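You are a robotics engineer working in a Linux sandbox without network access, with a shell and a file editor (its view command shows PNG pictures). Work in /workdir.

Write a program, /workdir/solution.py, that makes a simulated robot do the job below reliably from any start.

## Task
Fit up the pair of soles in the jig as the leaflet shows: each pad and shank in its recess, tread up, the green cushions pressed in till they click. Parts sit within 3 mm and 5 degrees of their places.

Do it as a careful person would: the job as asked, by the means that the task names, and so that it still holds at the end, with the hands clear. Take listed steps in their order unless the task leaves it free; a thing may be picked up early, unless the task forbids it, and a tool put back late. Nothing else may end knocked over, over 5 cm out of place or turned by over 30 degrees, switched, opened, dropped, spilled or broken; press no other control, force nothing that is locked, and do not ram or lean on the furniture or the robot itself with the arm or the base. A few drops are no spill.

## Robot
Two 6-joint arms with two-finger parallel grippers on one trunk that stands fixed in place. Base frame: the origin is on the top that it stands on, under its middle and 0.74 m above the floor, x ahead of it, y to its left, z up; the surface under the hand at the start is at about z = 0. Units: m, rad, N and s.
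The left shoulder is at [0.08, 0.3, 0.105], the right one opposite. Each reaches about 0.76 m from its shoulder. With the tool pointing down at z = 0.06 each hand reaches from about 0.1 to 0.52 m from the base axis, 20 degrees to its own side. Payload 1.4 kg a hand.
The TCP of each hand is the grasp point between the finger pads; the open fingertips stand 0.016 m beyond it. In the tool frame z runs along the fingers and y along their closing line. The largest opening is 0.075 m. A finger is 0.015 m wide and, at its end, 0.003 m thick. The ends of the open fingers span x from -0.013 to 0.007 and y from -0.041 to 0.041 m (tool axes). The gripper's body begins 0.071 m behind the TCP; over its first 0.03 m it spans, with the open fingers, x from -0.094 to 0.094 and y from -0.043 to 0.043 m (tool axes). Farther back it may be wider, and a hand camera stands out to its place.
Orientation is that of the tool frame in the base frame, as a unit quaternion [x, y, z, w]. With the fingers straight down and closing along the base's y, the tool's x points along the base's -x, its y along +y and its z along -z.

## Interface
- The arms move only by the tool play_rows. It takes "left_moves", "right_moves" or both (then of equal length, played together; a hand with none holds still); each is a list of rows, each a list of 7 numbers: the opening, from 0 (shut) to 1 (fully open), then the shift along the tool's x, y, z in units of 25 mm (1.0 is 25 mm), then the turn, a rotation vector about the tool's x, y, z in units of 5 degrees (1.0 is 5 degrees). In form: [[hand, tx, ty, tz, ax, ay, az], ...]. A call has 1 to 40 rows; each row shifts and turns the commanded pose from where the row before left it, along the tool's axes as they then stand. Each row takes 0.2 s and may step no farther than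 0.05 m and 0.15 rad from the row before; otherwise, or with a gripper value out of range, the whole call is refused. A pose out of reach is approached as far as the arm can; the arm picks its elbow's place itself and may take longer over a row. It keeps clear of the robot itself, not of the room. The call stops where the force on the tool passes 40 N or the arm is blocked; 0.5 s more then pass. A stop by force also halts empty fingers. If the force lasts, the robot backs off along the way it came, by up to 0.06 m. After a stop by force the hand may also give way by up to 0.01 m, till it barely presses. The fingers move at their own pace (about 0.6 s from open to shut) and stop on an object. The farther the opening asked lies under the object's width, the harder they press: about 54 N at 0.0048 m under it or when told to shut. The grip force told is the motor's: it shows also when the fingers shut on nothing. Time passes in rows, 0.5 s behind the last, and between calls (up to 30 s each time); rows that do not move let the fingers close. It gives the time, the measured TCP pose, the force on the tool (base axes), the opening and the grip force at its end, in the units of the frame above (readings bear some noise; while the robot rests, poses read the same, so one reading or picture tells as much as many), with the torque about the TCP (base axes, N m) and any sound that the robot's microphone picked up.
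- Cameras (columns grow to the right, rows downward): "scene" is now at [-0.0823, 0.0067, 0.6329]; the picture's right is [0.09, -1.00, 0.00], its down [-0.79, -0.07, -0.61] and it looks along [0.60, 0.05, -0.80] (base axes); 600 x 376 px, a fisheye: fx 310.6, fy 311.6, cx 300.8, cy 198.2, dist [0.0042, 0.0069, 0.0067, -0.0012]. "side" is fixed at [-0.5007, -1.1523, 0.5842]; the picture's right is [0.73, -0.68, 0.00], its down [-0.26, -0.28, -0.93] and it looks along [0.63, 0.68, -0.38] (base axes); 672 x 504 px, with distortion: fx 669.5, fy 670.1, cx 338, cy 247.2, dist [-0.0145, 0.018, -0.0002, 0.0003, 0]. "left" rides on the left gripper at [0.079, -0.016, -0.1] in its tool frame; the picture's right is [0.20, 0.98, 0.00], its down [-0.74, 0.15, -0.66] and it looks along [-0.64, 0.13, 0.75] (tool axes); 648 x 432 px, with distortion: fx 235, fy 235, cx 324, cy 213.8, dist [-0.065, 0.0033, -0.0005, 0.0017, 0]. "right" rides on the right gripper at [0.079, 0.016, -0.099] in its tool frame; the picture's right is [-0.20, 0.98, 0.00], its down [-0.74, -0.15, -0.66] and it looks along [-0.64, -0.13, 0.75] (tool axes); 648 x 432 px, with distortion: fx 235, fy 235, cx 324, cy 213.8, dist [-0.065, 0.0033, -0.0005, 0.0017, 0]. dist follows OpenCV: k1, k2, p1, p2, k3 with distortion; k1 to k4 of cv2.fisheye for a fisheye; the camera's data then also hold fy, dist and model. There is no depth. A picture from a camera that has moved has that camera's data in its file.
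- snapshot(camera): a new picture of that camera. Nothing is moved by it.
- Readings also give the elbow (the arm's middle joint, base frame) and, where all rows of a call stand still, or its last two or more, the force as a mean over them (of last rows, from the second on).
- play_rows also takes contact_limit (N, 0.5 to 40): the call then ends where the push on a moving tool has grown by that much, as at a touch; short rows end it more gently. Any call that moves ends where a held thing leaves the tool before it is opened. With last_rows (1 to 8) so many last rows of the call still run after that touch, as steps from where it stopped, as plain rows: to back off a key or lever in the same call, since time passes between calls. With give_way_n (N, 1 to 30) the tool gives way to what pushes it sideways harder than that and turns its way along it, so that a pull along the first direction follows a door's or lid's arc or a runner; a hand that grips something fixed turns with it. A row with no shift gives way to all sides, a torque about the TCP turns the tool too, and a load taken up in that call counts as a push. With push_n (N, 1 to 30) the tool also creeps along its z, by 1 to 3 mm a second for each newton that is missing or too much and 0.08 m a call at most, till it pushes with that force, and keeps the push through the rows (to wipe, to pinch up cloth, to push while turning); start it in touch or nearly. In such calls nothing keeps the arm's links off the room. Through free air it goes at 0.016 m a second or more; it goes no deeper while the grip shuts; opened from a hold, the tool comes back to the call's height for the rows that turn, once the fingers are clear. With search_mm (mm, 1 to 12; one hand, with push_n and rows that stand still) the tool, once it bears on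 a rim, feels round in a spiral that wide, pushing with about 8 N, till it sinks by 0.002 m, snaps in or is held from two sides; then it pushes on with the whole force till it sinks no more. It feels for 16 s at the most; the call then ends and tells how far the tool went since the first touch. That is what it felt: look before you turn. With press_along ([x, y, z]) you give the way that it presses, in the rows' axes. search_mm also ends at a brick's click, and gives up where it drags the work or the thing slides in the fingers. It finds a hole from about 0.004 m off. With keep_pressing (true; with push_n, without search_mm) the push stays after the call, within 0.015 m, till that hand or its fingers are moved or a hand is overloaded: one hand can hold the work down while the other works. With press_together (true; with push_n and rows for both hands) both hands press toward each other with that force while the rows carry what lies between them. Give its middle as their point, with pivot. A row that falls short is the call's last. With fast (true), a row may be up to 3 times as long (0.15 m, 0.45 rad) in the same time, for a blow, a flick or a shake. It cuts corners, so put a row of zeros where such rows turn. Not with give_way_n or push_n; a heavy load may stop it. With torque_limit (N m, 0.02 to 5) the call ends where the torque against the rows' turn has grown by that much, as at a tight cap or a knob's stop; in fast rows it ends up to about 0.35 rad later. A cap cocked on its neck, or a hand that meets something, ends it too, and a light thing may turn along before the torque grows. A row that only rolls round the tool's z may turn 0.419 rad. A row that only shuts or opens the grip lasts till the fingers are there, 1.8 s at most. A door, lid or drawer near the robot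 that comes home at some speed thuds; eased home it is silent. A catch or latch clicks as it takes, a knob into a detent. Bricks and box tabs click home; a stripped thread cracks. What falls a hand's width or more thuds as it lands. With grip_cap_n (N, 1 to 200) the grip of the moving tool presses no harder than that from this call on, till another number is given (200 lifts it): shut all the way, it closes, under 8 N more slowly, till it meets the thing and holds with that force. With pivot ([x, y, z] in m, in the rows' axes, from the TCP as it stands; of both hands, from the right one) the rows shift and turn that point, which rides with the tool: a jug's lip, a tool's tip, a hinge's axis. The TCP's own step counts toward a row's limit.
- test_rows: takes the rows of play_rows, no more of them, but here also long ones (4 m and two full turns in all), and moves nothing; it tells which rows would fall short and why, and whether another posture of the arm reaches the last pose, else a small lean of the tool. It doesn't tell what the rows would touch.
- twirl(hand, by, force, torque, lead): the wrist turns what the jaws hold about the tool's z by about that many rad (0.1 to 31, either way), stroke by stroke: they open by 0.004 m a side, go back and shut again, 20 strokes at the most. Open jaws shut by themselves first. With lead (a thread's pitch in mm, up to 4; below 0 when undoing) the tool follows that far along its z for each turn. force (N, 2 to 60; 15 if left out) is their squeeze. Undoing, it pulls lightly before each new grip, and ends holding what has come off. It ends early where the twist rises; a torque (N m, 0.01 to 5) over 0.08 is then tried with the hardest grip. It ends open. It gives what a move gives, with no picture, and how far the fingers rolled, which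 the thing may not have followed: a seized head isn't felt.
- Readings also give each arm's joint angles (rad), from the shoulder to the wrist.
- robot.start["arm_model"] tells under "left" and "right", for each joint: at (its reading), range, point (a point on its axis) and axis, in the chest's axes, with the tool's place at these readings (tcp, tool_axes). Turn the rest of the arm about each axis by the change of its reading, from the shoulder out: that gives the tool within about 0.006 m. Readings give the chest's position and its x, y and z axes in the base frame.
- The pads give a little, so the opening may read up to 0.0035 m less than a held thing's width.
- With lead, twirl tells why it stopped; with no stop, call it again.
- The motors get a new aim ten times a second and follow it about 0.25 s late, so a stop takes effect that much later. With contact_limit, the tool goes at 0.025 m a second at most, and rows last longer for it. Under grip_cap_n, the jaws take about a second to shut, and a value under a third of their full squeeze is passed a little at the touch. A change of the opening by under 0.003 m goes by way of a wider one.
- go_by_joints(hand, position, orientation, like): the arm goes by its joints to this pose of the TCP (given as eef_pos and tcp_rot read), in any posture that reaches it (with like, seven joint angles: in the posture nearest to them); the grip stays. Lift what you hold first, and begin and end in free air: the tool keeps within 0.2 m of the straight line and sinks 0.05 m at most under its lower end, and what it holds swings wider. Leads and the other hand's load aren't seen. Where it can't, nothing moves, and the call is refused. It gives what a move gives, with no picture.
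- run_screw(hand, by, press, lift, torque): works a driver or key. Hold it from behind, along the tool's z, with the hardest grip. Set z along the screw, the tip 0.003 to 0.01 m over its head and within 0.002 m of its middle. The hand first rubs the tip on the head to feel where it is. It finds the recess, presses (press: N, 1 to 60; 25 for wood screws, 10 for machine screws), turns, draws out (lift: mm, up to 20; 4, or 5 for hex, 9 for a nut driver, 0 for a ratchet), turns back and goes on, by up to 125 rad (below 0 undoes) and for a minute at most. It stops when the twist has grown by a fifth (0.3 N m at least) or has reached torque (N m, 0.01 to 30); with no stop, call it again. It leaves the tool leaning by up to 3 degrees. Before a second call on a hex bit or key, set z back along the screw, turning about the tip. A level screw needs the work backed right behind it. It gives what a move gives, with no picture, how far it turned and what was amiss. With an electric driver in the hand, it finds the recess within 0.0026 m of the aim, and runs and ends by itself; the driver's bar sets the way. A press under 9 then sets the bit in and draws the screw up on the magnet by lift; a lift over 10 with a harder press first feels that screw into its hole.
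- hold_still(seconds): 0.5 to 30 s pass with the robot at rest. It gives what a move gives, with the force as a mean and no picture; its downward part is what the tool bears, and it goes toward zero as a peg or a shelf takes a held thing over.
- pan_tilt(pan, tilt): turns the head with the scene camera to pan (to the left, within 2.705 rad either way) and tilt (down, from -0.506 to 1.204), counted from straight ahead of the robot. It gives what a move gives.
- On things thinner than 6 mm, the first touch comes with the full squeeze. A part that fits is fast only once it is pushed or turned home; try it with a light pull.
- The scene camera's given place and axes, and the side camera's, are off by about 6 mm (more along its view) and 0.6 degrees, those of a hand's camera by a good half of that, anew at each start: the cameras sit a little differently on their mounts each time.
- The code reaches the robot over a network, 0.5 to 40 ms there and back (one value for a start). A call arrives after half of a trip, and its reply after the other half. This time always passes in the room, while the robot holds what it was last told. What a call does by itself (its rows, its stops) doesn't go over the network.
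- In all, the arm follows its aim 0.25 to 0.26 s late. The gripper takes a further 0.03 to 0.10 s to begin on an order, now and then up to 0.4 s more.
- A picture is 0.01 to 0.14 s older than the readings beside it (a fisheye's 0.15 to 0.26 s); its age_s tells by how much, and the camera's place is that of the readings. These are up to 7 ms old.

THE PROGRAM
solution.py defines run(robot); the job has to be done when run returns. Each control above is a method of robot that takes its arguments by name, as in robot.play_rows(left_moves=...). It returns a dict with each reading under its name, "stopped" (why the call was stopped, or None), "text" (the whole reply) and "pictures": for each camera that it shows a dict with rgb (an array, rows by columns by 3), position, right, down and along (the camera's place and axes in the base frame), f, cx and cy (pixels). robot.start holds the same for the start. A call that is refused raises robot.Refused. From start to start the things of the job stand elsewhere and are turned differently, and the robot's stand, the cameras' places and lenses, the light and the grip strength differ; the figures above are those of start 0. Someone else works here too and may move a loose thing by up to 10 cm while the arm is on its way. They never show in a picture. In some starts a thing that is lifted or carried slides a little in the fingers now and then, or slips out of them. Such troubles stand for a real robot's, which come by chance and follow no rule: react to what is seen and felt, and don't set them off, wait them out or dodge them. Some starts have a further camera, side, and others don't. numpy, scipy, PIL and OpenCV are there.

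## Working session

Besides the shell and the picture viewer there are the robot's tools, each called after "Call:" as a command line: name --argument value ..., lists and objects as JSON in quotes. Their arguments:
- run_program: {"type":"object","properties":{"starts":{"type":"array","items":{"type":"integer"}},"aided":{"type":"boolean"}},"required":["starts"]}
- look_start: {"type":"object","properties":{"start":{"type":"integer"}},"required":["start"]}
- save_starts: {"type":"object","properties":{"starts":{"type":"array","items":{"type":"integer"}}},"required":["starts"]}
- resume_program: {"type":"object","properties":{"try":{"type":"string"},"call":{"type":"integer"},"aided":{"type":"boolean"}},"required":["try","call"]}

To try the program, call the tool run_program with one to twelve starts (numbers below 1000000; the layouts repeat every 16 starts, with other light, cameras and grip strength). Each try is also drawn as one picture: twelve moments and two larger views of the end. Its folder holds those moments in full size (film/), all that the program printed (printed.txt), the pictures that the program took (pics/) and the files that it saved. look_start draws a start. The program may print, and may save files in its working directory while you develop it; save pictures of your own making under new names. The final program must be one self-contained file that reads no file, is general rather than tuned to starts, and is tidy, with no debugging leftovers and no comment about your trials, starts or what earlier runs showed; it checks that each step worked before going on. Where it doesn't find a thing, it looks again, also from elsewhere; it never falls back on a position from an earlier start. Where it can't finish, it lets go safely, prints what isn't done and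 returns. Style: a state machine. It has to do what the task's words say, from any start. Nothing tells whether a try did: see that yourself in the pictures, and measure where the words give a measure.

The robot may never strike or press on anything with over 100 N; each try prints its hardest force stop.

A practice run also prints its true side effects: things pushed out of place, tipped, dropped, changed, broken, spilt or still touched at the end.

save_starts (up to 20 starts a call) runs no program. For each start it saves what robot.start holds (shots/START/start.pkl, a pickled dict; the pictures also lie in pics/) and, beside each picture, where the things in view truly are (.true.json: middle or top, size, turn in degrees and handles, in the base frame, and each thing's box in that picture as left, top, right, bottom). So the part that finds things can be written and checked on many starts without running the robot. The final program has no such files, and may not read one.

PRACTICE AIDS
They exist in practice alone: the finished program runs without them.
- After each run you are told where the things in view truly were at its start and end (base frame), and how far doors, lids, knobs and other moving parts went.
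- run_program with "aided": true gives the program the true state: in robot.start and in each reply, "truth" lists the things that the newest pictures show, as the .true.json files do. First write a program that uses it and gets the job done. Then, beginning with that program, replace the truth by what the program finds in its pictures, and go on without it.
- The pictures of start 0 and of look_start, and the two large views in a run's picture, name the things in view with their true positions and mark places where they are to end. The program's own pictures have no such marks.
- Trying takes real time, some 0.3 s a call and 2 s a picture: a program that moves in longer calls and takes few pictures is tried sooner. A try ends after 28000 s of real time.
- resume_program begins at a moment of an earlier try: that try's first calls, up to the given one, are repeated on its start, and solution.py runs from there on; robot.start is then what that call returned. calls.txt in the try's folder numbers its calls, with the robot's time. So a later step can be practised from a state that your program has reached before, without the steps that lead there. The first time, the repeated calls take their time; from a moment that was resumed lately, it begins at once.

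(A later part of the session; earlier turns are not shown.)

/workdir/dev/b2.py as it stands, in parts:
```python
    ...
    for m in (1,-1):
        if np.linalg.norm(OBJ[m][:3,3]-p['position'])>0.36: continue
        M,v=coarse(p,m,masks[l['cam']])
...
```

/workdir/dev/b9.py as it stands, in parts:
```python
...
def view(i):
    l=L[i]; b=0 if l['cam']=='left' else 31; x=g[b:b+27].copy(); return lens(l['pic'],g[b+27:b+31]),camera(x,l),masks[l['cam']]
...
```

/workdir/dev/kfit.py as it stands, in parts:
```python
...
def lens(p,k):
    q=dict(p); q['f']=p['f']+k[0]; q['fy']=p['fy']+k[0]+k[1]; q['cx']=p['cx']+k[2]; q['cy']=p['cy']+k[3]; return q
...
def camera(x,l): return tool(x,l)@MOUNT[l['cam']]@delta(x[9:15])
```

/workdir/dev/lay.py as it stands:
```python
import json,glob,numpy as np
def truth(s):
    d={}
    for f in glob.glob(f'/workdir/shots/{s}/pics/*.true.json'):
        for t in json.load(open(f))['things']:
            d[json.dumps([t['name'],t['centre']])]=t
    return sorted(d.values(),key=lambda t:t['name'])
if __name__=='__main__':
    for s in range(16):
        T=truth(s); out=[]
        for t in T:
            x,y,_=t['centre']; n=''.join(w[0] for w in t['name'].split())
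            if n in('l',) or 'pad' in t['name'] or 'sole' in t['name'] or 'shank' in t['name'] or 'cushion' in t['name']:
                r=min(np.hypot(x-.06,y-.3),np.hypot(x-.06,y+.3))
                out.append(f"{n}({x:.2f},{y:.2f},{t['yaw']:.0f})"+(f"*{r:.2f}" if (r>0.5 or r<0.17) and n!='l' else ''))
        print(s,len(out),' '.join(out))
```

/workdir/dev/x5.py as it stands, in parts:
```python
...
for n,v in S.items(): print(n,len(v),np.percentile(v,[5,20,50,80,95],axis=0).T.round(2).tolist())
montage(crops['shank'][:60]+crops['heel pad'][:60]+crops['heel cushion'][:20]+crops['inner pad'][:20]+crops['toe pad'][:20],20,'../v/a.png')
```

```bash
cd /workdir/src; cat > p1_geo.py <<'E'
"""Fits up a pair of soles in their jig: midsoles, then shanks and cushions, then pads.

The head camera surveys the table. Each arm is then calibrated on the jig with its hand camera. Every item goes
through the states FIND, PLAN, PICK, PLACE and CHECK, and is fetched or set down on the way where one grip
cannot take it to its place. Units are m, rad and N; a pose is a 4 x 4 matrix in the base frame.
"""
import itertools

import cv2
import numpy as np
from scipy.interpolate import CubicSpline
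from scipy.ndimage import map_coordinates
from scipy.spatial.transform import Rotation

# ---------------------------------------------------------------------------------------------- rigid motions

UP = np.array([0.0, 0.0, 1.0])


def rx(a):
    c, s = np.cos(a), np.sin(a)
    return np.array([[1, 0, 0], [0, c, -s], [0, s, c]])


def ry(a):
    c, s = np.cos(a), np.sin(a)
    return np.array([[c, 0, s], [0, 1, 0], [-s, 0, c]])


def rz(a):
    c, s = np.cos(a), np.sin(a)
    return np.array([[c, -s, 0], [s, c, 0], [0, 0, 1]])


def rotvec(R):
    return Rotation.from_matrix(R).as_rotvec()


def rotmat(v):
    return cv2.Rodrigues(np.asarray(v, float))[0]


def pose(R, p):
    T = np.eye(4)
    T[:3, :3], T[:3, 3] = R, p
    return T


def flat(x, y, z=0.0, yaw=0.0):
    return pose(rz(yaw), [x, y, z])


def inv(T):
    return pose(T[:3, :3].T, -T[:3, :3].T @ T[:3, 3])


def apply(T, X):
    return X @ T[:3, :3].T + T[:3, 3]


def step(v):
    """The pose of a shift v[:3] and a turn v[3:]."""
    return pose(rotmat(v[3:]), v[:3])


def gap(A, B):
    """The shift and turn that lead from pose A to pose B, in A's axes."""
    D = inv(A) @ B
    return np.r_[D[:3, 3], rotvec(D[:3, :3])]


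def raised(T, dz):
    return flat(0, 0, dz) @ T


def heading(T):
    return np.arctan2(T[1, 0] - T[0, 1], T[0, 0] + T[1, 1])


def wrap(a):
    return (a + np.pi) % (2 * np.pi) - np.pi


def norm(v):
    return np.linalg.norm(v, axis=-1)


def at_height(P, z):
    return np.column_stack([P, np.broadcast_to(z, len(P))])


def jacobian(f, n, eps=1e-5):
    """The value of f at the zero vector of length n, and its derivative there."""
    f0 = f(np.zeros(n))
    return f0, np.column_stack([(f(eps * e) - f0) / eps for e in np.eye(n)])


# --------------------------------------------------------------------------------------------- the arm's links
# Joints are counted as: base yaw, shoulder, elbow, wrist pitch, wrist lean, roll.

SIDE = {"left": 1.0, "right": -1.0}
BASE = {hand: np.array([0.06, 0.3 * s, 0.105]) for hand, s in SIDE.items()}
SHOULDER_OUT, UPPER_ARM, FOREARM, ELBOW_STRAIGHT, WRIST = 0.02, 0.264, 0.25225, 0.2401, 0.074
HUB = np.array([-0.044, 0.0, -0.1663])
DOWN = np.diag([-1.0, 1.0, -1.0])
JOINT_MIN = np.array([-2.4, -1.45, 0.50, -1.49, -1.45, -2.0])
JOINT_MAX = np.array([2.4, 2.0, 3.0, 1.49, 1.45, 2.0])
TIP, FULL_OPENING = 0.016, 0.075
CAMERA_MOUNT = {hand: pose(Rotation.from_matrix([[0.2026 * s, -0.7388, -0.6428], [0.9793, 0.1529 * s, 0.133 * s],
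                                                 [0, -0.6565, 0.7544]]).as_matrix(), [0.0793, -0.0163 * s, -0.1001])
                for hand, s in SIDE.items()}
# Cross-sections of a finger: z, least x, greatest x and thickness, in the tool's frame.
FINGER = np.array([[14.6, -4, 6, 2.6], [7.2, -11.4, 6.7, 3.4], [-13.8, -29.4, 6.7, 7.1], [-33.3, -47.4, 6.7, 15.5],
                   [-61.6, -47, 9, 25.1], [-75, -47, 12, 28]]) / 1000


def links(hand, u):
    """Shoulder, elbow, wrist and hub points, the wrist's axes and the tool's pose at joint angles u."""
    turned = rz(u[0])
    out = turned[:, 0]
    shoulder = BASE[hand] + SHOULDER_OUT * out
    elbow = shoulder + UPPER_ARM * (np.sin(u[1]) * out + np.cos(u[1]) * UP)
    slope = u[1] + u[2] - ELBOW_STRAIGHT
    wrist = elbow + FOREARM * (np.sin(slope) * out + np.cos(slope) * UP)
    axes = turned @ ry(u[1] + u[2] + u[3] - np.pi)
    hub = wrist - WRIST * axes[:, 2]
    R = axes @ rx(u[4]) @ DOWN @ rz(u[5])
    return shoulder, elbow, wrist, hub, axes, pose(R, hub - R @ HUB)


def forward(hand, u):
    return links(hand, u)[-1]


def inverse(hand, T):
    """Joint angles for a tool pose, whatever their limits; None beyond the arm's length."""
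    R = T[:3, :3]
    hub = apply(T, HUB) - BASE[hand]
    yaw = np.arctan2(hub[1], hub[0])
    z = rz(-yaw) @ R[:, 2]
    lean, pitch = np.arcsin(np.clip(z[1], -1, 1)), np.arctan2(z[0], -z[2])
    r = np.hypot(hub[0], hub[1]) - SHOULDER_OUT - WRIST * np.sin(pitch)
    h = hub[2] + WRIST * np.cos(pitch)
    c = (r * r + h * h - UPPER_ARM ** 2 - FOREARM ** 2) / (2 * UPPER_ARM * FOREARM)
    if abs(c) > 1:
        return None
    bend = np.arccos(c)
    shoulder = np.arctan2(r, h) - np.arctan2(FOREARM * np.sin(bend), UPPER_ARM + FOREARM * np.cos(bend))
    elbow = bend + ELBOW_STRAIGHT
    rest = (rz(yaw) @ ry(-pitch) @ rx(lean) @ DOWN).T @ R
    return np.array([yaw, shoulder, elbow, np.pi - pitch - shoulder - elbow, lean, np.arctan2(rest[1, 0], rest[0, 0])])


def within_limits(u):
    return u is not None and bool(np.all(u >= JOINT_MIN) and np.all(u <= JOINT_MAX))


def gravity_torques(hand, u):
    shoulder, elbow, wrist, hub, axes, T = links(hand, u)
    centres = np.array([(shoulder + elbow) / 2, (elbow + wrist) / 2, wrist, hub, hub + T[:3, :3] @ [0.005, 0, 0.06]])
    weights = 9.8 * np.array([1.4, 1.0, 0.4, 0.4, 0.7])
    across = axes[:, 1]

    def about(point, axis, first):
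        lever = weights[first:] @ (centres[first:] - point)
        return lever[0] * axis[1] - lever[1] * axis[0]

    return np.array([0, about(shoulder, across, 0), about(elbow, across, 1), about(wrist, across, 3),
                     about(hub, axes[:, 0], 4), 0])


def finger_corners(width, side):
    """The corners of one finger's cross-sections in the tool's frame."""
    return np.array([[[x, side * (width / 2 + y), z] for x in (x0, x1) for y in (0, thick)]
                     for z, x0, x1, thick in FINGER])


# ------------------------------------------------------------------------------------------ the things' shapes
# Outlines of the left midsole and its recesses as x, y pairs in 0.1 mm, y toward the toe; the right one is mirrored.

MIDSOLE_OUTLINE = [
    -95, 1310, -219, 1279, -320, 1200, -394, 1093, -442, 973, -468, 847, -478, 718, -472, 588, -452, 460,
    -408, 338, -355, 220, -306, 101, -255, -19, -217, -142, -212, -271, -240, -397, -275, -522, -312, -646,
    -343, -772, -357, -900, -348, -1029, -298, -1148, -207, -1239, -90, -1294, 38, -1310, 164, -1285, 276, -1222,
    360, -1123, 400, -1001, 402, -872, 387, -743, 371, -614, 365, -485, 360, -356, 356, -226, 370, -98, 401, 28,
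    428, 155, 453, 282, 474, 409, 474, 539, 456, 667, 424, 792, 377, 913, 315, 1026, 236, 1129, 142, 1218, 31, 1284]
RECESS_OUTLINES = {
    "shank": [139, 113, 116, 116, 16, 116, -4, 114, -20, 109, -32, 100, -41, 86, -76, 3, -79, -17, -77, -35, -28, -331,
              -24, -345, -17, -358, -8, -367, 5, -373, 32, -376, 100, -376, 120, -374, 131, -370, 141, -363, 149, -353,
              154, -339, 206, -38, 207, -16, 206, -4, 201, 13, 170, 87, 156, 104],
    "cushion": np.column_stack([24 + 156 * np.cos(np.arange(48) * np.pi / 24),
                                -600 + 156 * np.sin(np.arange(48) * np.pi / 24)]),
    "toe pad": [-365, 1012, -368, 990, -362, 971, -347, 958, -322, 948, 283, 803, 301, 802, 315, 806, 328, 817, 334, 830,
                336, 845, 333, 862, 317, 899, 289, 952, 245, 1022, 217, 1059, 182, 1099, 131, 1150, 65, 1199, 14, 1226,
                -40, 1245, -60, 1249, -85, 1251, -132, 1247, -154, 1242, -180, 1232, -221, 1209, -263, 1173, -303, 1126,
                -338, 1071],
    "inner pad": [-392, 834, -399, 828, -407, 818, -411, 806, -414, 789, -418, 707, -415, 629, -408, 552, -396, 483,
                  -383, 440, -363, 387, -354, 375, -345, 367, -309, 355, -120, 309, -97, 308, -81, 313, -71, 321,
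                  -64, 333, -59, 365, -59, 715, -61, 740, -68, 756, -82, 769, -103, 777, -324, 832, -365, 840, -380, 839],
    "outer pad": [93, 718, 82, 709, 74, 696, 71, 681, 69, 657, 69, 311, 70, 294, 75, 280, 82, 270, 91, 262, 124, 250,
                  324, 203, 343, 202, 360, 207, 374, 220, 385, 248, 408, 368, 417, 450, 417, 480, 413, 545, 404, 614,
                  396, 640, 388, 650, 381, 657, 358, 666, 129, 721, 110, 723],
    "heel pad": [342, -912, 337, -898, 326, -885, 313, -878, 296, -875, -256, -874, -268, -877, -279, -883, -289, -893,
                 -295, -905, -298, -927, -296, -984, -284, -1043, -272, -1073, -259, -1098, -243, -1123, -222, -1148,
                 -179, -1186, -152, -1204, -121, -1220, -96, -1230, -55, -1242, -26, -1248, 12, -1251, 69, -1248,
                 104, -1242, 142, -1230, 192, -1208, 238, -1177, 262, -1155, 278, -1137, 297, -1113, 313, -1085,
                 332, -1036, 342, -977, 344, -932]}
# Grips on the left sole's items: a point on the closing line and that line's direction, in the sole's frame.
GRIPS = {"midsole": [(0.007, -0.020, 0.0)],
         "shank": [(0.0064, -0.013, np.pi / 2), (0.0064, -0.007, 0.0)],
         "cushion": [(0.0024, -0.060, k * np.pi / 6) for k in range(6)],
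         "toe pad": [(-0.0035, 0.105, np.radians(76.5))],
         "inner pad": [(-0.0235, 0.057, np.radians(76.5)), (-0.0235, 0.059, 0.0)],
         "outer pad": [(0.024, 0.0465, 0.0), (0.024, 0.0465, np.radians(76.5))],
         "heel pad": [(0.0023, -0.106, np.pi / 2)]}
COLOUR = {"shank": "grey", "cushion": "lime", "toe pad": "red", "inner pad": "orange", "outer pad": "blue",
          "heel pad": "black"}
HANDED = ("midsole", "toe pad", "inner pad", "outer pad")
PARTS = tuple(RECESS_OUTLINES)
JIG_HALF, JIG_TOP, POCKET_X, POCKET_FLOOR, POCKET_PLAY = np.array([0.119, 0.149]), 0.018, 0.0555, 0.010, 0.001
MIDSOLE_HEIGHT, RECESS_DEPTH, RECESS_PLAY = 0.024, 0.004, 0.0006
LEAFLET_HALF, LEAFLET_LEAN = 0.21, 0.3


class Outline:
    """A closed curve as evenly spaced points with outward normals."""

    def __init__(self, corners, spacing, smooth=False):
        if cv2.contourArea(np.float32(corners * 1000), True) < 0:
            corners = corners[::-1]
        loop = np.vstack([corners, corners[:1]])
        along = np.r_[0, np.cumsum(norm(np.diff(loop, axis=0)))]
        t = np.linspace(0, along[-1], int(along[-1] / spacing), endpoint=False)
        if smooth:
            self.points = CubicSpline(along, loop, bc_type="periodic")(t)
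        else:
            self.points = np.column_stack([np.interp(t, along, loop[:, k]) for k in (0, 1)])
        tangent = np.roll(self.points, -1, 0) - np.roll(self.points, 1, 0)
        self.normals = tangent[:, ::-1] * [1, -1] / norm(tangent)[:, None]

    def grown(self, by):
        return self.points + self.normals * np.reshape(by, (-1, 1))


class Shape:
    """An item of the left (mirror 1) or right (mirror -1) sole. Its frame lies in the middle of its underside."""

    def __init__(self, kind, mirror):
        self.kind, self.mirror = kind, mirror
        self.name = ("left " if mirror > 0 else "right ") + kind
        sole = kind == "midsole"
        corners = np.reshape(MIDSOLE_OUTLINE if sole else RECESS_OUTLINES[kind], (-1, 2)) * [mirror, 1] / 1e4
        middle = np.zeros(2) if sole else (corners.min(0) + corners.max(0)) / 2
        self.outline = Outline(corners - middle, 0.003 if sole else 0.0015, sole)
        if sole:
            self.height = MIDSOLE_HEIGHT
            self.seat = flat(mirror * POCKET_X, 0, POCKET_FLOOR)
            self.recess = self.outline.grown(POCKET_PLAY)
        else:
            self.height = 0.011 if kind.endswith("pad") else 0.010
            self.seat = flat(*middle, MIDSOLE_HEIGHT - RECESS_DEPTH)
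            self.recess = self.outline.points
            self.outline.points = self.outline.grown(-RECESS_PLAY)
        self.radius = norm(self.outline.points).max()
        self.grips = [self.centred(np.array([x * mirror, y]) - middle, a * mirror) for x, y, a in GRIPS[kind]]

    def centred(self, point, angle):
        """The middle, direction and width of the grip along the line through a point."""
        line = np.array([np.cos(angle), np.sin(angle)])
        offsets = self.outline.points - point
        along = (offsets @ line)[np.abs(offsets @ [-line[1], line[0]]) < 0.004]
        return point + line * (along.max() + along.min()) / 2, angle, along.max() - along.min()

    def silhouette(self, eye):
        """The points that bound the item as seen from a place in its frame, and their outward normals."""
        rim = self.outline
        levels = np.array([[0.0005, 0], [self.height - 0.003, 0], [self.height - 0.0005, -0.001]])
        away = np.sum((rim.points - eye[:2]) * rim.normals, 1) / eye[2]
        z, grow = levels[np.argmax(away[:, None] * levels[:, 0] + levels[:, 1], 1)].T
        return at_height(rim.grown(grow), z), at_height(rim.normals, 0)

    def hull(self):
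        points = self.outline.points[::6]
        return np.vstack([at_height(points, 0), at_height(points, self.height)])


SHAPES = {(kind, mirror): Shape(kind, mirror) for kind in ("midsole",) + PARTS for mirror in (1, -1)}


def pocket_edges():
    """The rims of the jig's pockets, with normals that lead from bright to dark."""
    soles = [SHAPES["midsole", mirror] for mirror in (1, -1)]
    return (np.vstack([at_height(s.recess + s.seat[:2, 3], JIG_TOP) for s in soles]),
            np.vstack([at_height(-s.outline.normals, 0) for s in soles]))


def midsole_edges(mirror, recesses=PARTS):
    """The rims on a midsole's top, with normals that lead from bright to dark."""
    rim = SHAPES["midsole", mirror].outline
    points, normals = [rim.points], [rim.normals]
    for kind in recesses:
        shape = SHAPES[kind, mirror]
        points.append(shape.recess[::2] + shape.seat[:2, 3])
        normals.append(-shape.outline.normals[::2])
    return at_height(np.vstack(points), MIDSOLE_HEIGHT), at_height(np.vstack(normals), 0)


E
cat > p2_see.py <<'E'
# ---------------------------------------------------------------------------------------------------- pictures
# Colours as log(R/G), log(B/G) and a range of log brightness, in a picture balanced on the table's green.

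PALETTE = {"table": (-0.38, -0.25, -0.9, 0.6), "black": (0, 0, -9, -0.75), "grey": (0, 0, -0.65, 0.1),
           "white": (0, 0, 0.25, 9), "yellow": (0.2, -0.62, -0.3, 9), "blue": (-0.2, 1.0, -9, 9),
           "orange": (0.62, -1.1, -9, 9), "red": (1.2, -0.2, -9, 9), "lime": (-0.65, -1.0, -9, 9)}
TABLE_RGB = 125 * np.exp([-0.38, 0, -0.25])
DARK = ("black", "grey")


def sample(image, uv):
    return map_coordinates(image, [uv[..., 1], uv[..., 0]], order=1, mode="nearest")


class View:
    """A picture, the place of its camera, and a mask of the pixels that show something in the way."""

    def __init__(self, picture, place=None):
        self.lens = picture
        if place is None:
            axes = np.column_stack([picture["right"], picture["down"], picture["along"]])
            place = pose(Rotation.from_matrix(axes).as_matrix(), picture["position"])
        self.place = place
        rgb = cv2.GaussianBlur(np.asarray(picture["rgb"], np.float32), (0, 0), 0.6) + 4
        chroma = np.log(rgb[..., [0, 2]] / rgb[..., 1:2])
        green = (np.abs(chroma - PALETTE["table"][:2]).max(-1) < 0.15) & (rgb[..., 1] > 55)
        self.rgb = rgb * np.float32(TABLE_RGB / np.median(rgb[green], 0)) if green.mean() > 0.02 else rgb
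        self.red, self.blue = (np.log(self.rgb[..., k] / self.rgb[..., 1]) for k in (0, 2))
        self.bright = np.log(self.rgb[..., 1] / TABLE_RGB[1])
        self.hidden = np.zeros(self.bright.shape, np.uint8)
        self.distances = {}

    def pixels(self, X):
        """Where points in the camera's frame show in the picture."""
        z = np.maximum(X[..., 2], 1e-4)
        x, y, k = X[..., 0] / z, X[..., 1] / z, self.lens["dist"]
        r2 = x * x + y * y
        if self.lens["model"] == "fisheye":
            r = np.sqrt(r2) + 1e-12
            t = np.arctan(r)
            scale = t * np.polyval([k[3], k[2], k[1], k[0], 1], t * t) / r
            x, y = x * scale, y * scale
        else:
            r2 = np.minimum(r2, 6.0)
            scale = 1 + r2 * (k[0] + r2 * (k[1] + r2 * k[4]))
            x, y = (x * scale + 2 * k[2] * x * y + k[3] * (r2 + 2 * x * x),
                    y * scale + 2 * k[3] * x * y + k[2] * (r2 + 2 * y * y))
        uv = np.stack([self.lens["f"] * x + self.lens["cx"], self.lens["fy"] * y + self.lens["cy"]], -1) - 0.5
        return np.where(X[..., 2:] > 0.01, np.clip(uv, -3000, 3000), -3000.0)

    def project(self, X):
        return self.pixels(apply(inv(self.place), X))

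    def shows(self, uv):
        rows, columns = self.hidden.shape
        u, v = np.clip(uv[..., 0], 0, columns - 1), np.clip(uv[..., 1], 0, rows - 1)
        inside = (u > 3) & (u < columns - 4) & (v > 3) & (v < rows - 4)
        return inside & (self.hidden[np.int32(v + 0.5), np.int32(u + 0.5)] == 0)

    def hide(self, X, margin):
        """Masks the convex hull of points in the room, with a margin in pixels."""
        X = apply(inv(self.place), X.reshape(-1, 3))
        X = X[X[:, 2] > 0.012]
        if len(X) > 2:
            hull = cv2.convexHull(np.int32(self.pixels(X) + 0.5))
            cv2.fillConvexPoly(self.hidden, hull, 1)
            cv2.polylines(self.hidden, [hull], True, 1, int(2 * margin))

    def hide_hand(self, tool, width, margin):
        for side in (-1, 1):
            corners = apply(tool, finger_corners(width, side))
            for k in range(len(corners) - 1):
                self.hide(corners[k:k + 2], margin)
        for y in np.arange(-0.07, 0.06, 0.02):
            body = itertools.product((-0.03, 0.014), (y, y + 0.02), (-0.061, -0.15))
            self.hide(apply(tool, np.array(list(body))), margin + 3)

    def colour_distance(self, names):
        for name in set(names) - set(self.distances):
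            red, blue, low, high = PALETTE[name]
            shade = 0.6 * (self.bright - np.clip(self.bright, low, high))
            self.distances[name] = np.sqrt((self.red - red) ** 2 + (self.blue - blue) ** 2 + shade ** 2)
        return np.min([self.distances[name] for name in names], 0)

    def likeness(self, names, rivals=None):
        """For each pixel, from -1 to 1: how much nearer its colour is to the named ones than to their rivals."""
        own = self.colour_distance(names)
        other = self.colour_distance([name for name in rivals or PALETTE if name not in names])
        return np.float32((other - own) / (other + own + 1e-6))

    def part_field(self, kind, rivals=("table",)):
        """A picture that is 1 on a kind of part and -1 on what it lies on."""
        if COLOUR[kind] not in DARK:
            return self.likeness([COLOUR[kind]], rivals)
        dark = np.clip((-0.75 - self.bright) / 0.3, -1, 1)
        return np.maximum(self.likeness(DARK, rivals), np.float32(dark))

    def from_above(self, field, grid):
        """A field of this picture on a grid of points in the room; 0 where the picture does not show them."""
        uv = self.project(grid)
        values = cv2.remap(field, np.float32(uv[..., 0]), np.float32(uv[..., 1]), cv2.INTER_LINEAR)
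        return np.where(self.shows(uv), values, 0).astype(np.float32)

    def edges(self, field, M, X, N, reach):
        """The steepest fall of a field along the normals N of points X, on a thing at M in the camera's frame."""
        uv = self.pixels(apply(M, X))
        tangent = self.pixels(apply(M, X + 1e-4 * N[:, [1, 0, 2]] * [-1, 1, 0])) - uv
        normal = tangent[:, ::-1] * [1, -1] / (norm(tangent)[:, None] + 1e-12)
        normal *= np.sign(np.sum(normal * (self.pixels(apply(M, X + 1e-4 * N)) - uv), 1))[:, None]
        offsets = np.arange(-reach - 1.5, reach + 1.51, 0.5)
        profile = sample(field, uv[:, None] + offsets[None, :, None] * normal[:, None])
        fall = profile[:, :-4] - profile[:, 4:]
        k, i = np.argmax(fall[:, 1:-1], 1) + 1, np.arange(len(X))
        before, peak, after = fall[i, k - 1], fall[i, k], fall[i, k + 1]
        shift = offsets[k + 2] + 0.25 * (before - after) / np.minimum(before - 2 * peak + after, -1e-6)
        is_peak = (peak >= before) & (peak >= after)
        found = uv + np.where(is_peak, shift, 0)[:, None] * normal
        return found, normal, np.where(is_peak, peak, 0), self.shows(uv) & self.shows(found)


class Fit:
    """The pose of a thing whose edges were matched in a view, moving it only in the ways that `freedom` allows."""

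    def __init__(self, view, field, T, edges, reaches, freedom, contrast):
        freedom = np.asarray(freedom, float)
        free = np.eye(6)[freedom > 0]
        M, moved = inv(view.place) @ T, np.zeros(len(free))
        self.support, self.seen, self.information = 0.0, 0.0, np.zeros((6, 6))
        for reach in reaches:
            X, N = edges(inv(M)[:3, 3]) if callable(edges) else edges
            found, normal, strength, shown = view.edges(field, M, X, N, reach)
            used = shown & (strength > contrast)
            self.seen = shown.mean()
            if used.sum() < 12:
                self.support = 0.0
                break
            X, found, normal = X[used], found[used], normal[used]
            for _ in range(2):
                miss, J = jacobian(lambda v: np.sum((view.pixels(apply(M @ step(v @ free), X)) - found) * normal, 1),
                                   len(free))
                weight = 1 / (1 + (miss / max(0.5, reach / 4)) ** 2)
                H, prior = J.T @ (J * weight[:, None]), np.diag(freedom[freedom > 0] ** -2.0)
                change = -np.linalg.solve(H + prior, J.T @ (weight * miss) + prior @ moved)
                M, moved = M @ step(change @ free), moved + change
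            self.support = np.sum(1 / (1 + (miss + J @ change) ** 2)) / shown.sum()
            self.information = free.T @ H @ free
        self.pose = view.place @ M


ON_PLANE = (0.05, 0.05, 0, 0, 0, 1.0)
IN_SPACE = (0.02, 0.02, 0.02, 0.1, 0.1, 0.1)


class Grid:
    """Evenly spaced points over a rectangle of the table; rows run along x and columns along y."""

    def __init__(self, low, high, spacing):
        self.low, self.spacing = np.array(low, float), spacing
        self.xy = np.stack(np.meshgrid(*(np.arange(a, b, spacing) for a, b in zip(low, high)), indexing="ij"), -1)

    def at(self, z):
        return np.dstack([self.xy, np.full(self.xy.shape[:2], z)])

    def stencil(self, layers, radius, yaw):
        """A template of filled outlines, each with its value, turned by yaw; its weights sum to 1."""
        half = int(radius / self.spacing) + 1
        image = np.zeros((2 * half + 1,) * 2, np.float32)
        for points, value in layers:
            corners = (points @ rz(yaw)[:2, :2].T)[:, ::-1] / self.spacing + half
            cv2.fillPoly(image, [np.int32(corners * 16)], value, shift=4)
        return image / np.abs(image).sum()

    def match(self, fields, layers, radius, yaws):
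        """The best score and pose of templates on fields seen from above."""
        best = (-1.0, None)
        for yaw in yaws:
            score = sum(cv2.filter2D(field, -1, self.stencil(layer, radius, yaw), borderType=cv2.BORDER_CONSTANT)
                        for field, layer in zip(fields, layers)) / len(fields)
            k = np.unravel_index(np.argmax(score), score.shape)
            if score[k] > best[0]:
                best = (float(score[k]), flat(*self.xy[k], 0, yaw))
        return best


def box(half, grow=0.0):
    return np.array([[-1, -1], [1, -1], [1, 1], [-1, 1]]) * (np.asarray(half) + grow)


def sharpened(field):
    return np.clip(3 * field, -1, 1)


def spot_jig(view, grid):
    plate = view.from_above(sharpened(view.likeness(DARK)), grid.at(JIG_TOP))
    shade = view.from_above(view.bright, grid.at(JIG_TOP))
    on_plate = np.float32(plate > 0)
    mean = cv2.blur(shade * on_plate, (21, 21)) / (cv2.blur(on_plate, (21, 21)) + 1e-3)
    relief = np.clip(10 * (shade - mean), -1, 1) * on_plate
    pockets = [(SHAPES["midsole", m].recess + [m * POCKET_X, 0], -1) for m in (1, -1)]
    layers = [[(box(JIG_HALF, 0.025), -1), (box(JIG_HALF), 1)], [(box(JIG_HALF), 1)] + pockets]
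    return grid.match([plate, relief], layers, 0.24, np.radians(np.arange(0, 360, 4)))


def spot_midsole(view, grid, mirror, z=0.0):
    """The best match for one midsole: its score and pose."""
    top = grid.at(z + MIDSOLE_HEIGHT - 0.002)
    pale = view.from_above(sharpened(view.likeness(["white", "yellow"])), top)
    yellow = view.from_above(sharpened(view.likeness(["yellow"])), top)
    rim = SHAPES["midsole", mirror].outline
    recesses = [(SHAPES[kind, mirror].recess + SHAPES[kind, mirror].seat[:2, 3], 1) for kind in PARTS]
    layers = [[(rim.grown(0.02), -1), (rim.grown(0.008), 0), (rim.points, 1)], [(rim.points, -1)] + recesses]
    _, T = grid.match([pale, yellow], layers, 0.16, np.radians(np.arange(0, 360, 5)))
    yaws = heading(T) + np.radians(np.arange(-4, 5, 1))
    score, T = grid.match([pale, yellow], layers, 0.16, yaws)
    return score, raised(T, z)


def spot_parts(view, grid, z=0.005):
    """Patches of a part's colour and size that lie on the table's green, as (kind, x and y) pairs."""
    points = grid.at(z)
    table = view.from_above(view.likeness(["table"]), points)
    shade = view.from_above(view.bright, points)
    spots = []
    for kind in ("cushion", "toe pad", "inner pad", "outer pad", "shank"):
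        field = view.likeness(DARK if kind == "shank" else [COLOUR[kind]])
        mask = cv2.morphologyEx(np.uint8(view.from_above(field, points) > 0), cv2.MORPH_OPEN, np.ones((3, 3)))
        count, labels, stats, _ = cv2.connectedComponentsWithStats(mask)
        for k in range(1, count):
            if not 3e-4 < stats[k, 4] * grid.spacing ** 2 < 5e-3 or max(stats[k, 2:4]) * grid.spacing > 0.11:
                continue
            patch = np.uint8(labels == k)
            near, far = (cv2.dilate(patch, np.ones((2 * int(d / grid.spacing) + 1,) * 2)) for d in (0.008, 0.02))
            ring = table[far > near]
            if np.sum(ring > 0) > 0.55 * np.sum(ring != 0) > 0.15 * len(ring):
                around = np.median(shade[(far > near) & (table > 0)])
                black = kind == "shank" and np.percentile(shade[patch > 0], 70) - around < -0.55
                spots.append(("heel pad" if black else kind, grid.xy[patch > 0].mean(0)))
    return spots


def spot_leaflet(view, jig):
    """The pose of the middle of the leaflet's front foot, with y leading away from the jig; None if not seen."""
    grid = Grid((-0.45, JIG_HALF[1] + 0.012), (0.45, JIG_HALF[1] + 0.16), 0.003)
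    paper = view.from_above(view.likeness(DARK + ("white",)), apply(jig, grid.at(0.0))) > 0
    paper = cv2.morphologyEx(np.uint8(paper), cv2.MORPH_CLOSE, np.ones((7, 7)))
    paper = cv2.morphologyEx(paper, cv2.MORPH_OPEN, np.ones((25, 13)))
    count, labels, stats, _ = cv2.connectedComponentsWithStats(paper)
    if count < 2:
        return None
    sheet = labels == 1 + np.argmax(stats[1:, 4])
    rows = np.flatnonzero(sheet.any(1))
    foot = grid.xy[rows, np.argmax(sheet[rows], 1)]
    foot = foot[foot[:, 1] < np.percentile(foot[:, 1], 50) + 0.025]
    if np.ptp(foot[:, 0]) < LEAFLET_HALF:
        return None
    slope, offset = np.polyfit(foot[:, 0], foot[:, 1], 1)
    middle = (foot[:, 0].min() + foot[:, 0].max()) / 2
    return jig @ flat(middle, offset + slope * middle, 0, np.arctan(slope))


def fit_midsole(view, mirror, T, reaches, freedom, recesses=PARTS):
    return Fit(view, view.rgb.min(-1), T, midsole_edges(mirror, recesses), reaches, freedom, 10)


def fit_part(view, shape, T, reaches, freedom, rivals=("table",)):
    return Fit(view, view.part_field(shape.kind, rivals), T, shape.silhouette, reaches, freedom, 0.3)


def identify_part(view, kind, xy, z=0.0):
    """The best fitting shape and fit for a patch, over all turns and both mirror images."""
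    field = view.part_field(kind)
    shapes = [SHAPES[kind, mirror] for mirror in ((1, -1) if kind in HANDED else (1,))]
    yaws = [0.0] if kind == "cushion" else np.radians(np.arange(0, 360, 24))
    reach = max(3, int(0.006 * view.lens["f"] / norm(view.place[:3, 3] - [*xy, z])))
    fits = [(shape, Fit(view, field, flat(*xy, z, yaw), shape.silhouette, (reach, reach, 3), ON_PLANE, 0.3))
            for shape in shapes for yaw in yaws]
    fits.sort(key=lambda pair: -pair[1].support)
    fits = [(shape, Fit(view, field, fit.pose, shape.silhouette, (3, 2), ON_PLANE, 0.3)) for shape, fit in fits[:6]]
    return max(fits, key=lambda pair: pair[1].support)


E
cd ../dev; cat > ld.py <<'E'
import glob,pickle,sys,time
from util import *
for _f in sorted(glob.glob('/workdir/src/p[0-9]*.py')): exec(compile(open(_f).read(),_f,'exec'),globals())
from lay import truth
def draw(view,X,col=(255,0,255),im=None,k=1):
    im=np.array(view.lens['rgb']) if im is None else im
    for u,v in view.project(X): cv2.circle(im,(int((u+.5)*k*16-8),int((v+.5)*k*16-8)),10,col,-1,shift=4)
    return im
def tpose(t): return flat(t['centre'][0],t['centre'][1],t['foot_top_z'][0],np.radians(t['yaw']))
E
cat > y1.py <<'E'
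from ld import *
grid=Grid((-0.02,-0.92),(0.8,0.8),0.003); g2=Grid((0.0,-0.8),(0.7,0.7),0.005); ims=[]
for s in range(16):
    st=pickle.load(open(f'../shots/{s}/start.pkl','rb')); v=View(st['pictures']['scene']); t0=time.time(); T=truth(s)
    sc,J=spot_jig(v,g2); t1=time.time(); print(s,'jig %.2f'%sc,J[:2,3],np.degrees(heading(J)).round(),end=' ')
    im=draw(v,apply(J,pocket_edges()[0]))
    for m in (1,-1):
        sc,S=spot_midsole(v,g2,m); t=[t for t in T if t['name']==SHAPES['midsole',m].name][0]; e=gap(tpose(t),S); print('sole %.2f'%sc,(e[[0,1,5]]*[1e3,1e3,57]).round(),end=' ')
    t2=time.time(); L=spot_leaflet(v,J); t=[t for t in T if t['name']=='leaflet']
    print('leaf',None if L is None else (L[:2,3],np.degrees(heading(L)).round()),t and t[0]['centre'][:2])
    sp=spot_parts(v,grid); out=[]
    for k,xy in sp:
        d=[(norm(xy-t['centre'][:2]),t['name']) for t in T]; d,n=min(d); out.append('%s%d'%(k[:2],d*1000)+('' if k in n and d<0.03 else '!!'))
    print('   ',len(sp),' '.join(out),'t',round(t1-t0,1),round(t2-t1,1),round(time.time()-t2,1))
E
python y1.py
```

```text
0 jig 0.81 [ 0.355 -0.155] -88.0 sole 0.58 [-15. -11.   2.] sole 0.64 [ 9. -9. -2.] leaf (array([ 0.5502, -0.2412]), np.float64(-89.0)) [0.658, -0.227]
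    9 cu17 to13 in13 ou22 ou18 sh20 sh91!! he14 sh17 t 2.4 4.0 0.2
1 jig 0.84 [0.375 0.035] -88.0 sole 0.73 [-1.  8. -0.] sole 0.69 [-6.  5. -1.] leaf (array([ 0.5425, -0.0252]), np.float64(-85.0)) [0.644, 0.004]
    10 cu6 to5 to4 in4 in4 ou7 ou6 he3 sh114!! he4 t 2.5 4.1 0.2
2 jig 0.86 [ 0.385 -0.075] -92.0 sole 0.75 [-12. -13.   0.] sole 0.70 [-0. 20. -1.] leaf (array([ 0.5503, -0.0387]), np.float64(-94.0)) [0.642, -0.079]
    11 cu23 to26 to20 in26 in26 ou21 ou30!! he4 sh12 sh23 he33!! t 2.5 4.0 0.2
3 jig 0.84 [0.37  0.125] -88.0 sole 0.73 [ 3.  5. -0.] sole 0.65 [ 6.  0. -1.] leaf (array([0.573 , 0.1291]), np.float64(-89.0)) []
    11 cu4 cu5 to6 to7 in6 in5 ou6 ou3 he7 sh6 he7 t 2.4 3.9 0.2
4 jig 0.84 [ 0.37  -0.285] -92.0 sole 0.60 [ 353. -269.  169.] sole 0.75 [ 9. -0. -1.] leaf (array([ 0.5514, -0.3469]), np.float64(-94.0)) [0.656, -0.154]
    11 cu10 cu19 to25 to8 in7 ou21 ou8 he190!! sh25 he7 sh11 t 2.4 3.9 0.2
5 jig 0.87 [ 0.37 -0.07] -92.0 sole 0.72 [ 1.  0. -2.] sole 0.71 [-1.  0. -1.] leaf (array([ 0.5677, -0.1234]), np.float64(-91.0)) [0.66, -0.107]
    10 cu4 cu3 to3 in2 ou4 ou3 he2 sh118!! sh3 he4 t 2.4 3.9 0.2
6 jig 0.83 [ 0.37 -0.27] -92.0 sole 0.57 [ 396. -243.   -9.] sole 0.70 [ 3. -2.  1.] leaf (array([ 0.5724, -0.2681]), np.float64(-90.0)) [0.664, -0.251]
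    11 cu5 to0 to2 in3 ou0 ou4 sh287!! he203!! he5 sh2 sh6 t 2.4 3.9 0.2
7 jig 0.86 [ 0.37  -0.275] -88.0 sole 0.60 [-408.   16.   -7.] sole 0.74 [ 4.  0. -0.] leaf (array([ 0.5667, -0.2906]), np.float64(-87.0)) [0.655, -0.275]
    11 cu16 cu2 to21 to2 in5 ou3 ou19 he3 he11 sh19 sh2 t 2.3 4.1 0.2
8 jig 0.83 [0.37 0.03] -92.0 sole 0.74 [0. 0. 0.] sole 0.68 [-1.  3.  1.] leaf (array([0.5611, 0.0188]), np.float64(-90.0)) [0.653, 0.016]
    9 cu3 to3 to0 in0 ou2 sh110!! sh1 he1 sh1 t 2.4 4.2 0.2
9 jig 0.88 [ 0.375 -0.275] -88.0 sole 0.69 [ 8.  8. -1.] sole 0.76 [ 4.  2. -0.] leaf (array([ 0.5794, -0.2844]), np.float64(-89.0)) []
    9 cu13 cu2 to5 in14 in3 ou1 he4 sh3 sh103!! t 2.4 3.9 0.2
10 jig 0.88 [ 0.365 -0.06 ] -88.0 sole 0.67 [6. 6. 1.] sole 0.68 [-12.  -3.  -1.] leaf (array([ 0.5592, -0.2318]), np.float64(-90.0)) [0.658, -0.187]
    12 cu10 cu17 to13 in17 ou14 ou9 sh159!! sh17 he10 sh125!! sh9 he15 t 2.3 4.2 0.2
11 jig 0.86 [0.385 0.03 ] -92.0 sole 0.77 [ 7. 13. -1.] sole 0.73 [-8. 21. -0.] leaf (array([0.5489, 0.0543]), np.float64(-94.0)) [0.639, -0.007]
    13 cu22 to7 to29 in16 in12 ou14 ou29 sh292!! sh5 sh85!! sh25 he27 he18 t 2.3 3.9 0.2
12 jig 0.85 [ 0.375 -0.265] -88.0 sole 0.71 [-2.  4.  2.] sole 0.76 [-1.  3. -1.] leaf (array([ 0.5388, -0.3043]), np.float64(-88.0)) []
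    10 cu2 cu6 to1 in1 in5 ou3 sh103!! sh3 he4 sh7 t 2.4 4.1 0.2
13 jig 0.84 [ 0.37 -0.08] -88.0 sole 0.70 [8. 9. 0.] sole 0.66 [ 9. -0. -1.] leaf (array([ 0.5366, -0.1012]), np.float64(-86.0)) [0.645, -0.039]
    11 cu15 cu11 to17 to12 in9 in13 ou8 sh15 he10 he16 sh7 t 2.6 4.3 0.2
14 jig 0.86 [ 0.37  -0.165] -92.0 sole 0.71 [-3.  2.  1.] sole 0.74 [-11.   0.  -1.] leaf (array([ 0.5346, -0.0717]), np.float64(-92.0)) []
    12 cu8 cu10 to13 to4 in7 in6 ou5 ou11 he12 sh5 sh9 sh244!! t 2.4 4.1 0.2
15 jig 0.86 [ 0.38 -0.06] -88.0 sole 0.74 [-7. 10. -1.] sole 0.73 [-16.  11.  -0.] leaf (array([ 0.5853, -0.0964]), np.float64(-90.0)) []
    11 cu8 cu19 to18 to9 in20 in17 ou13 ou27 he18 he13 sh13 t 3.0 3.8 0.2
```

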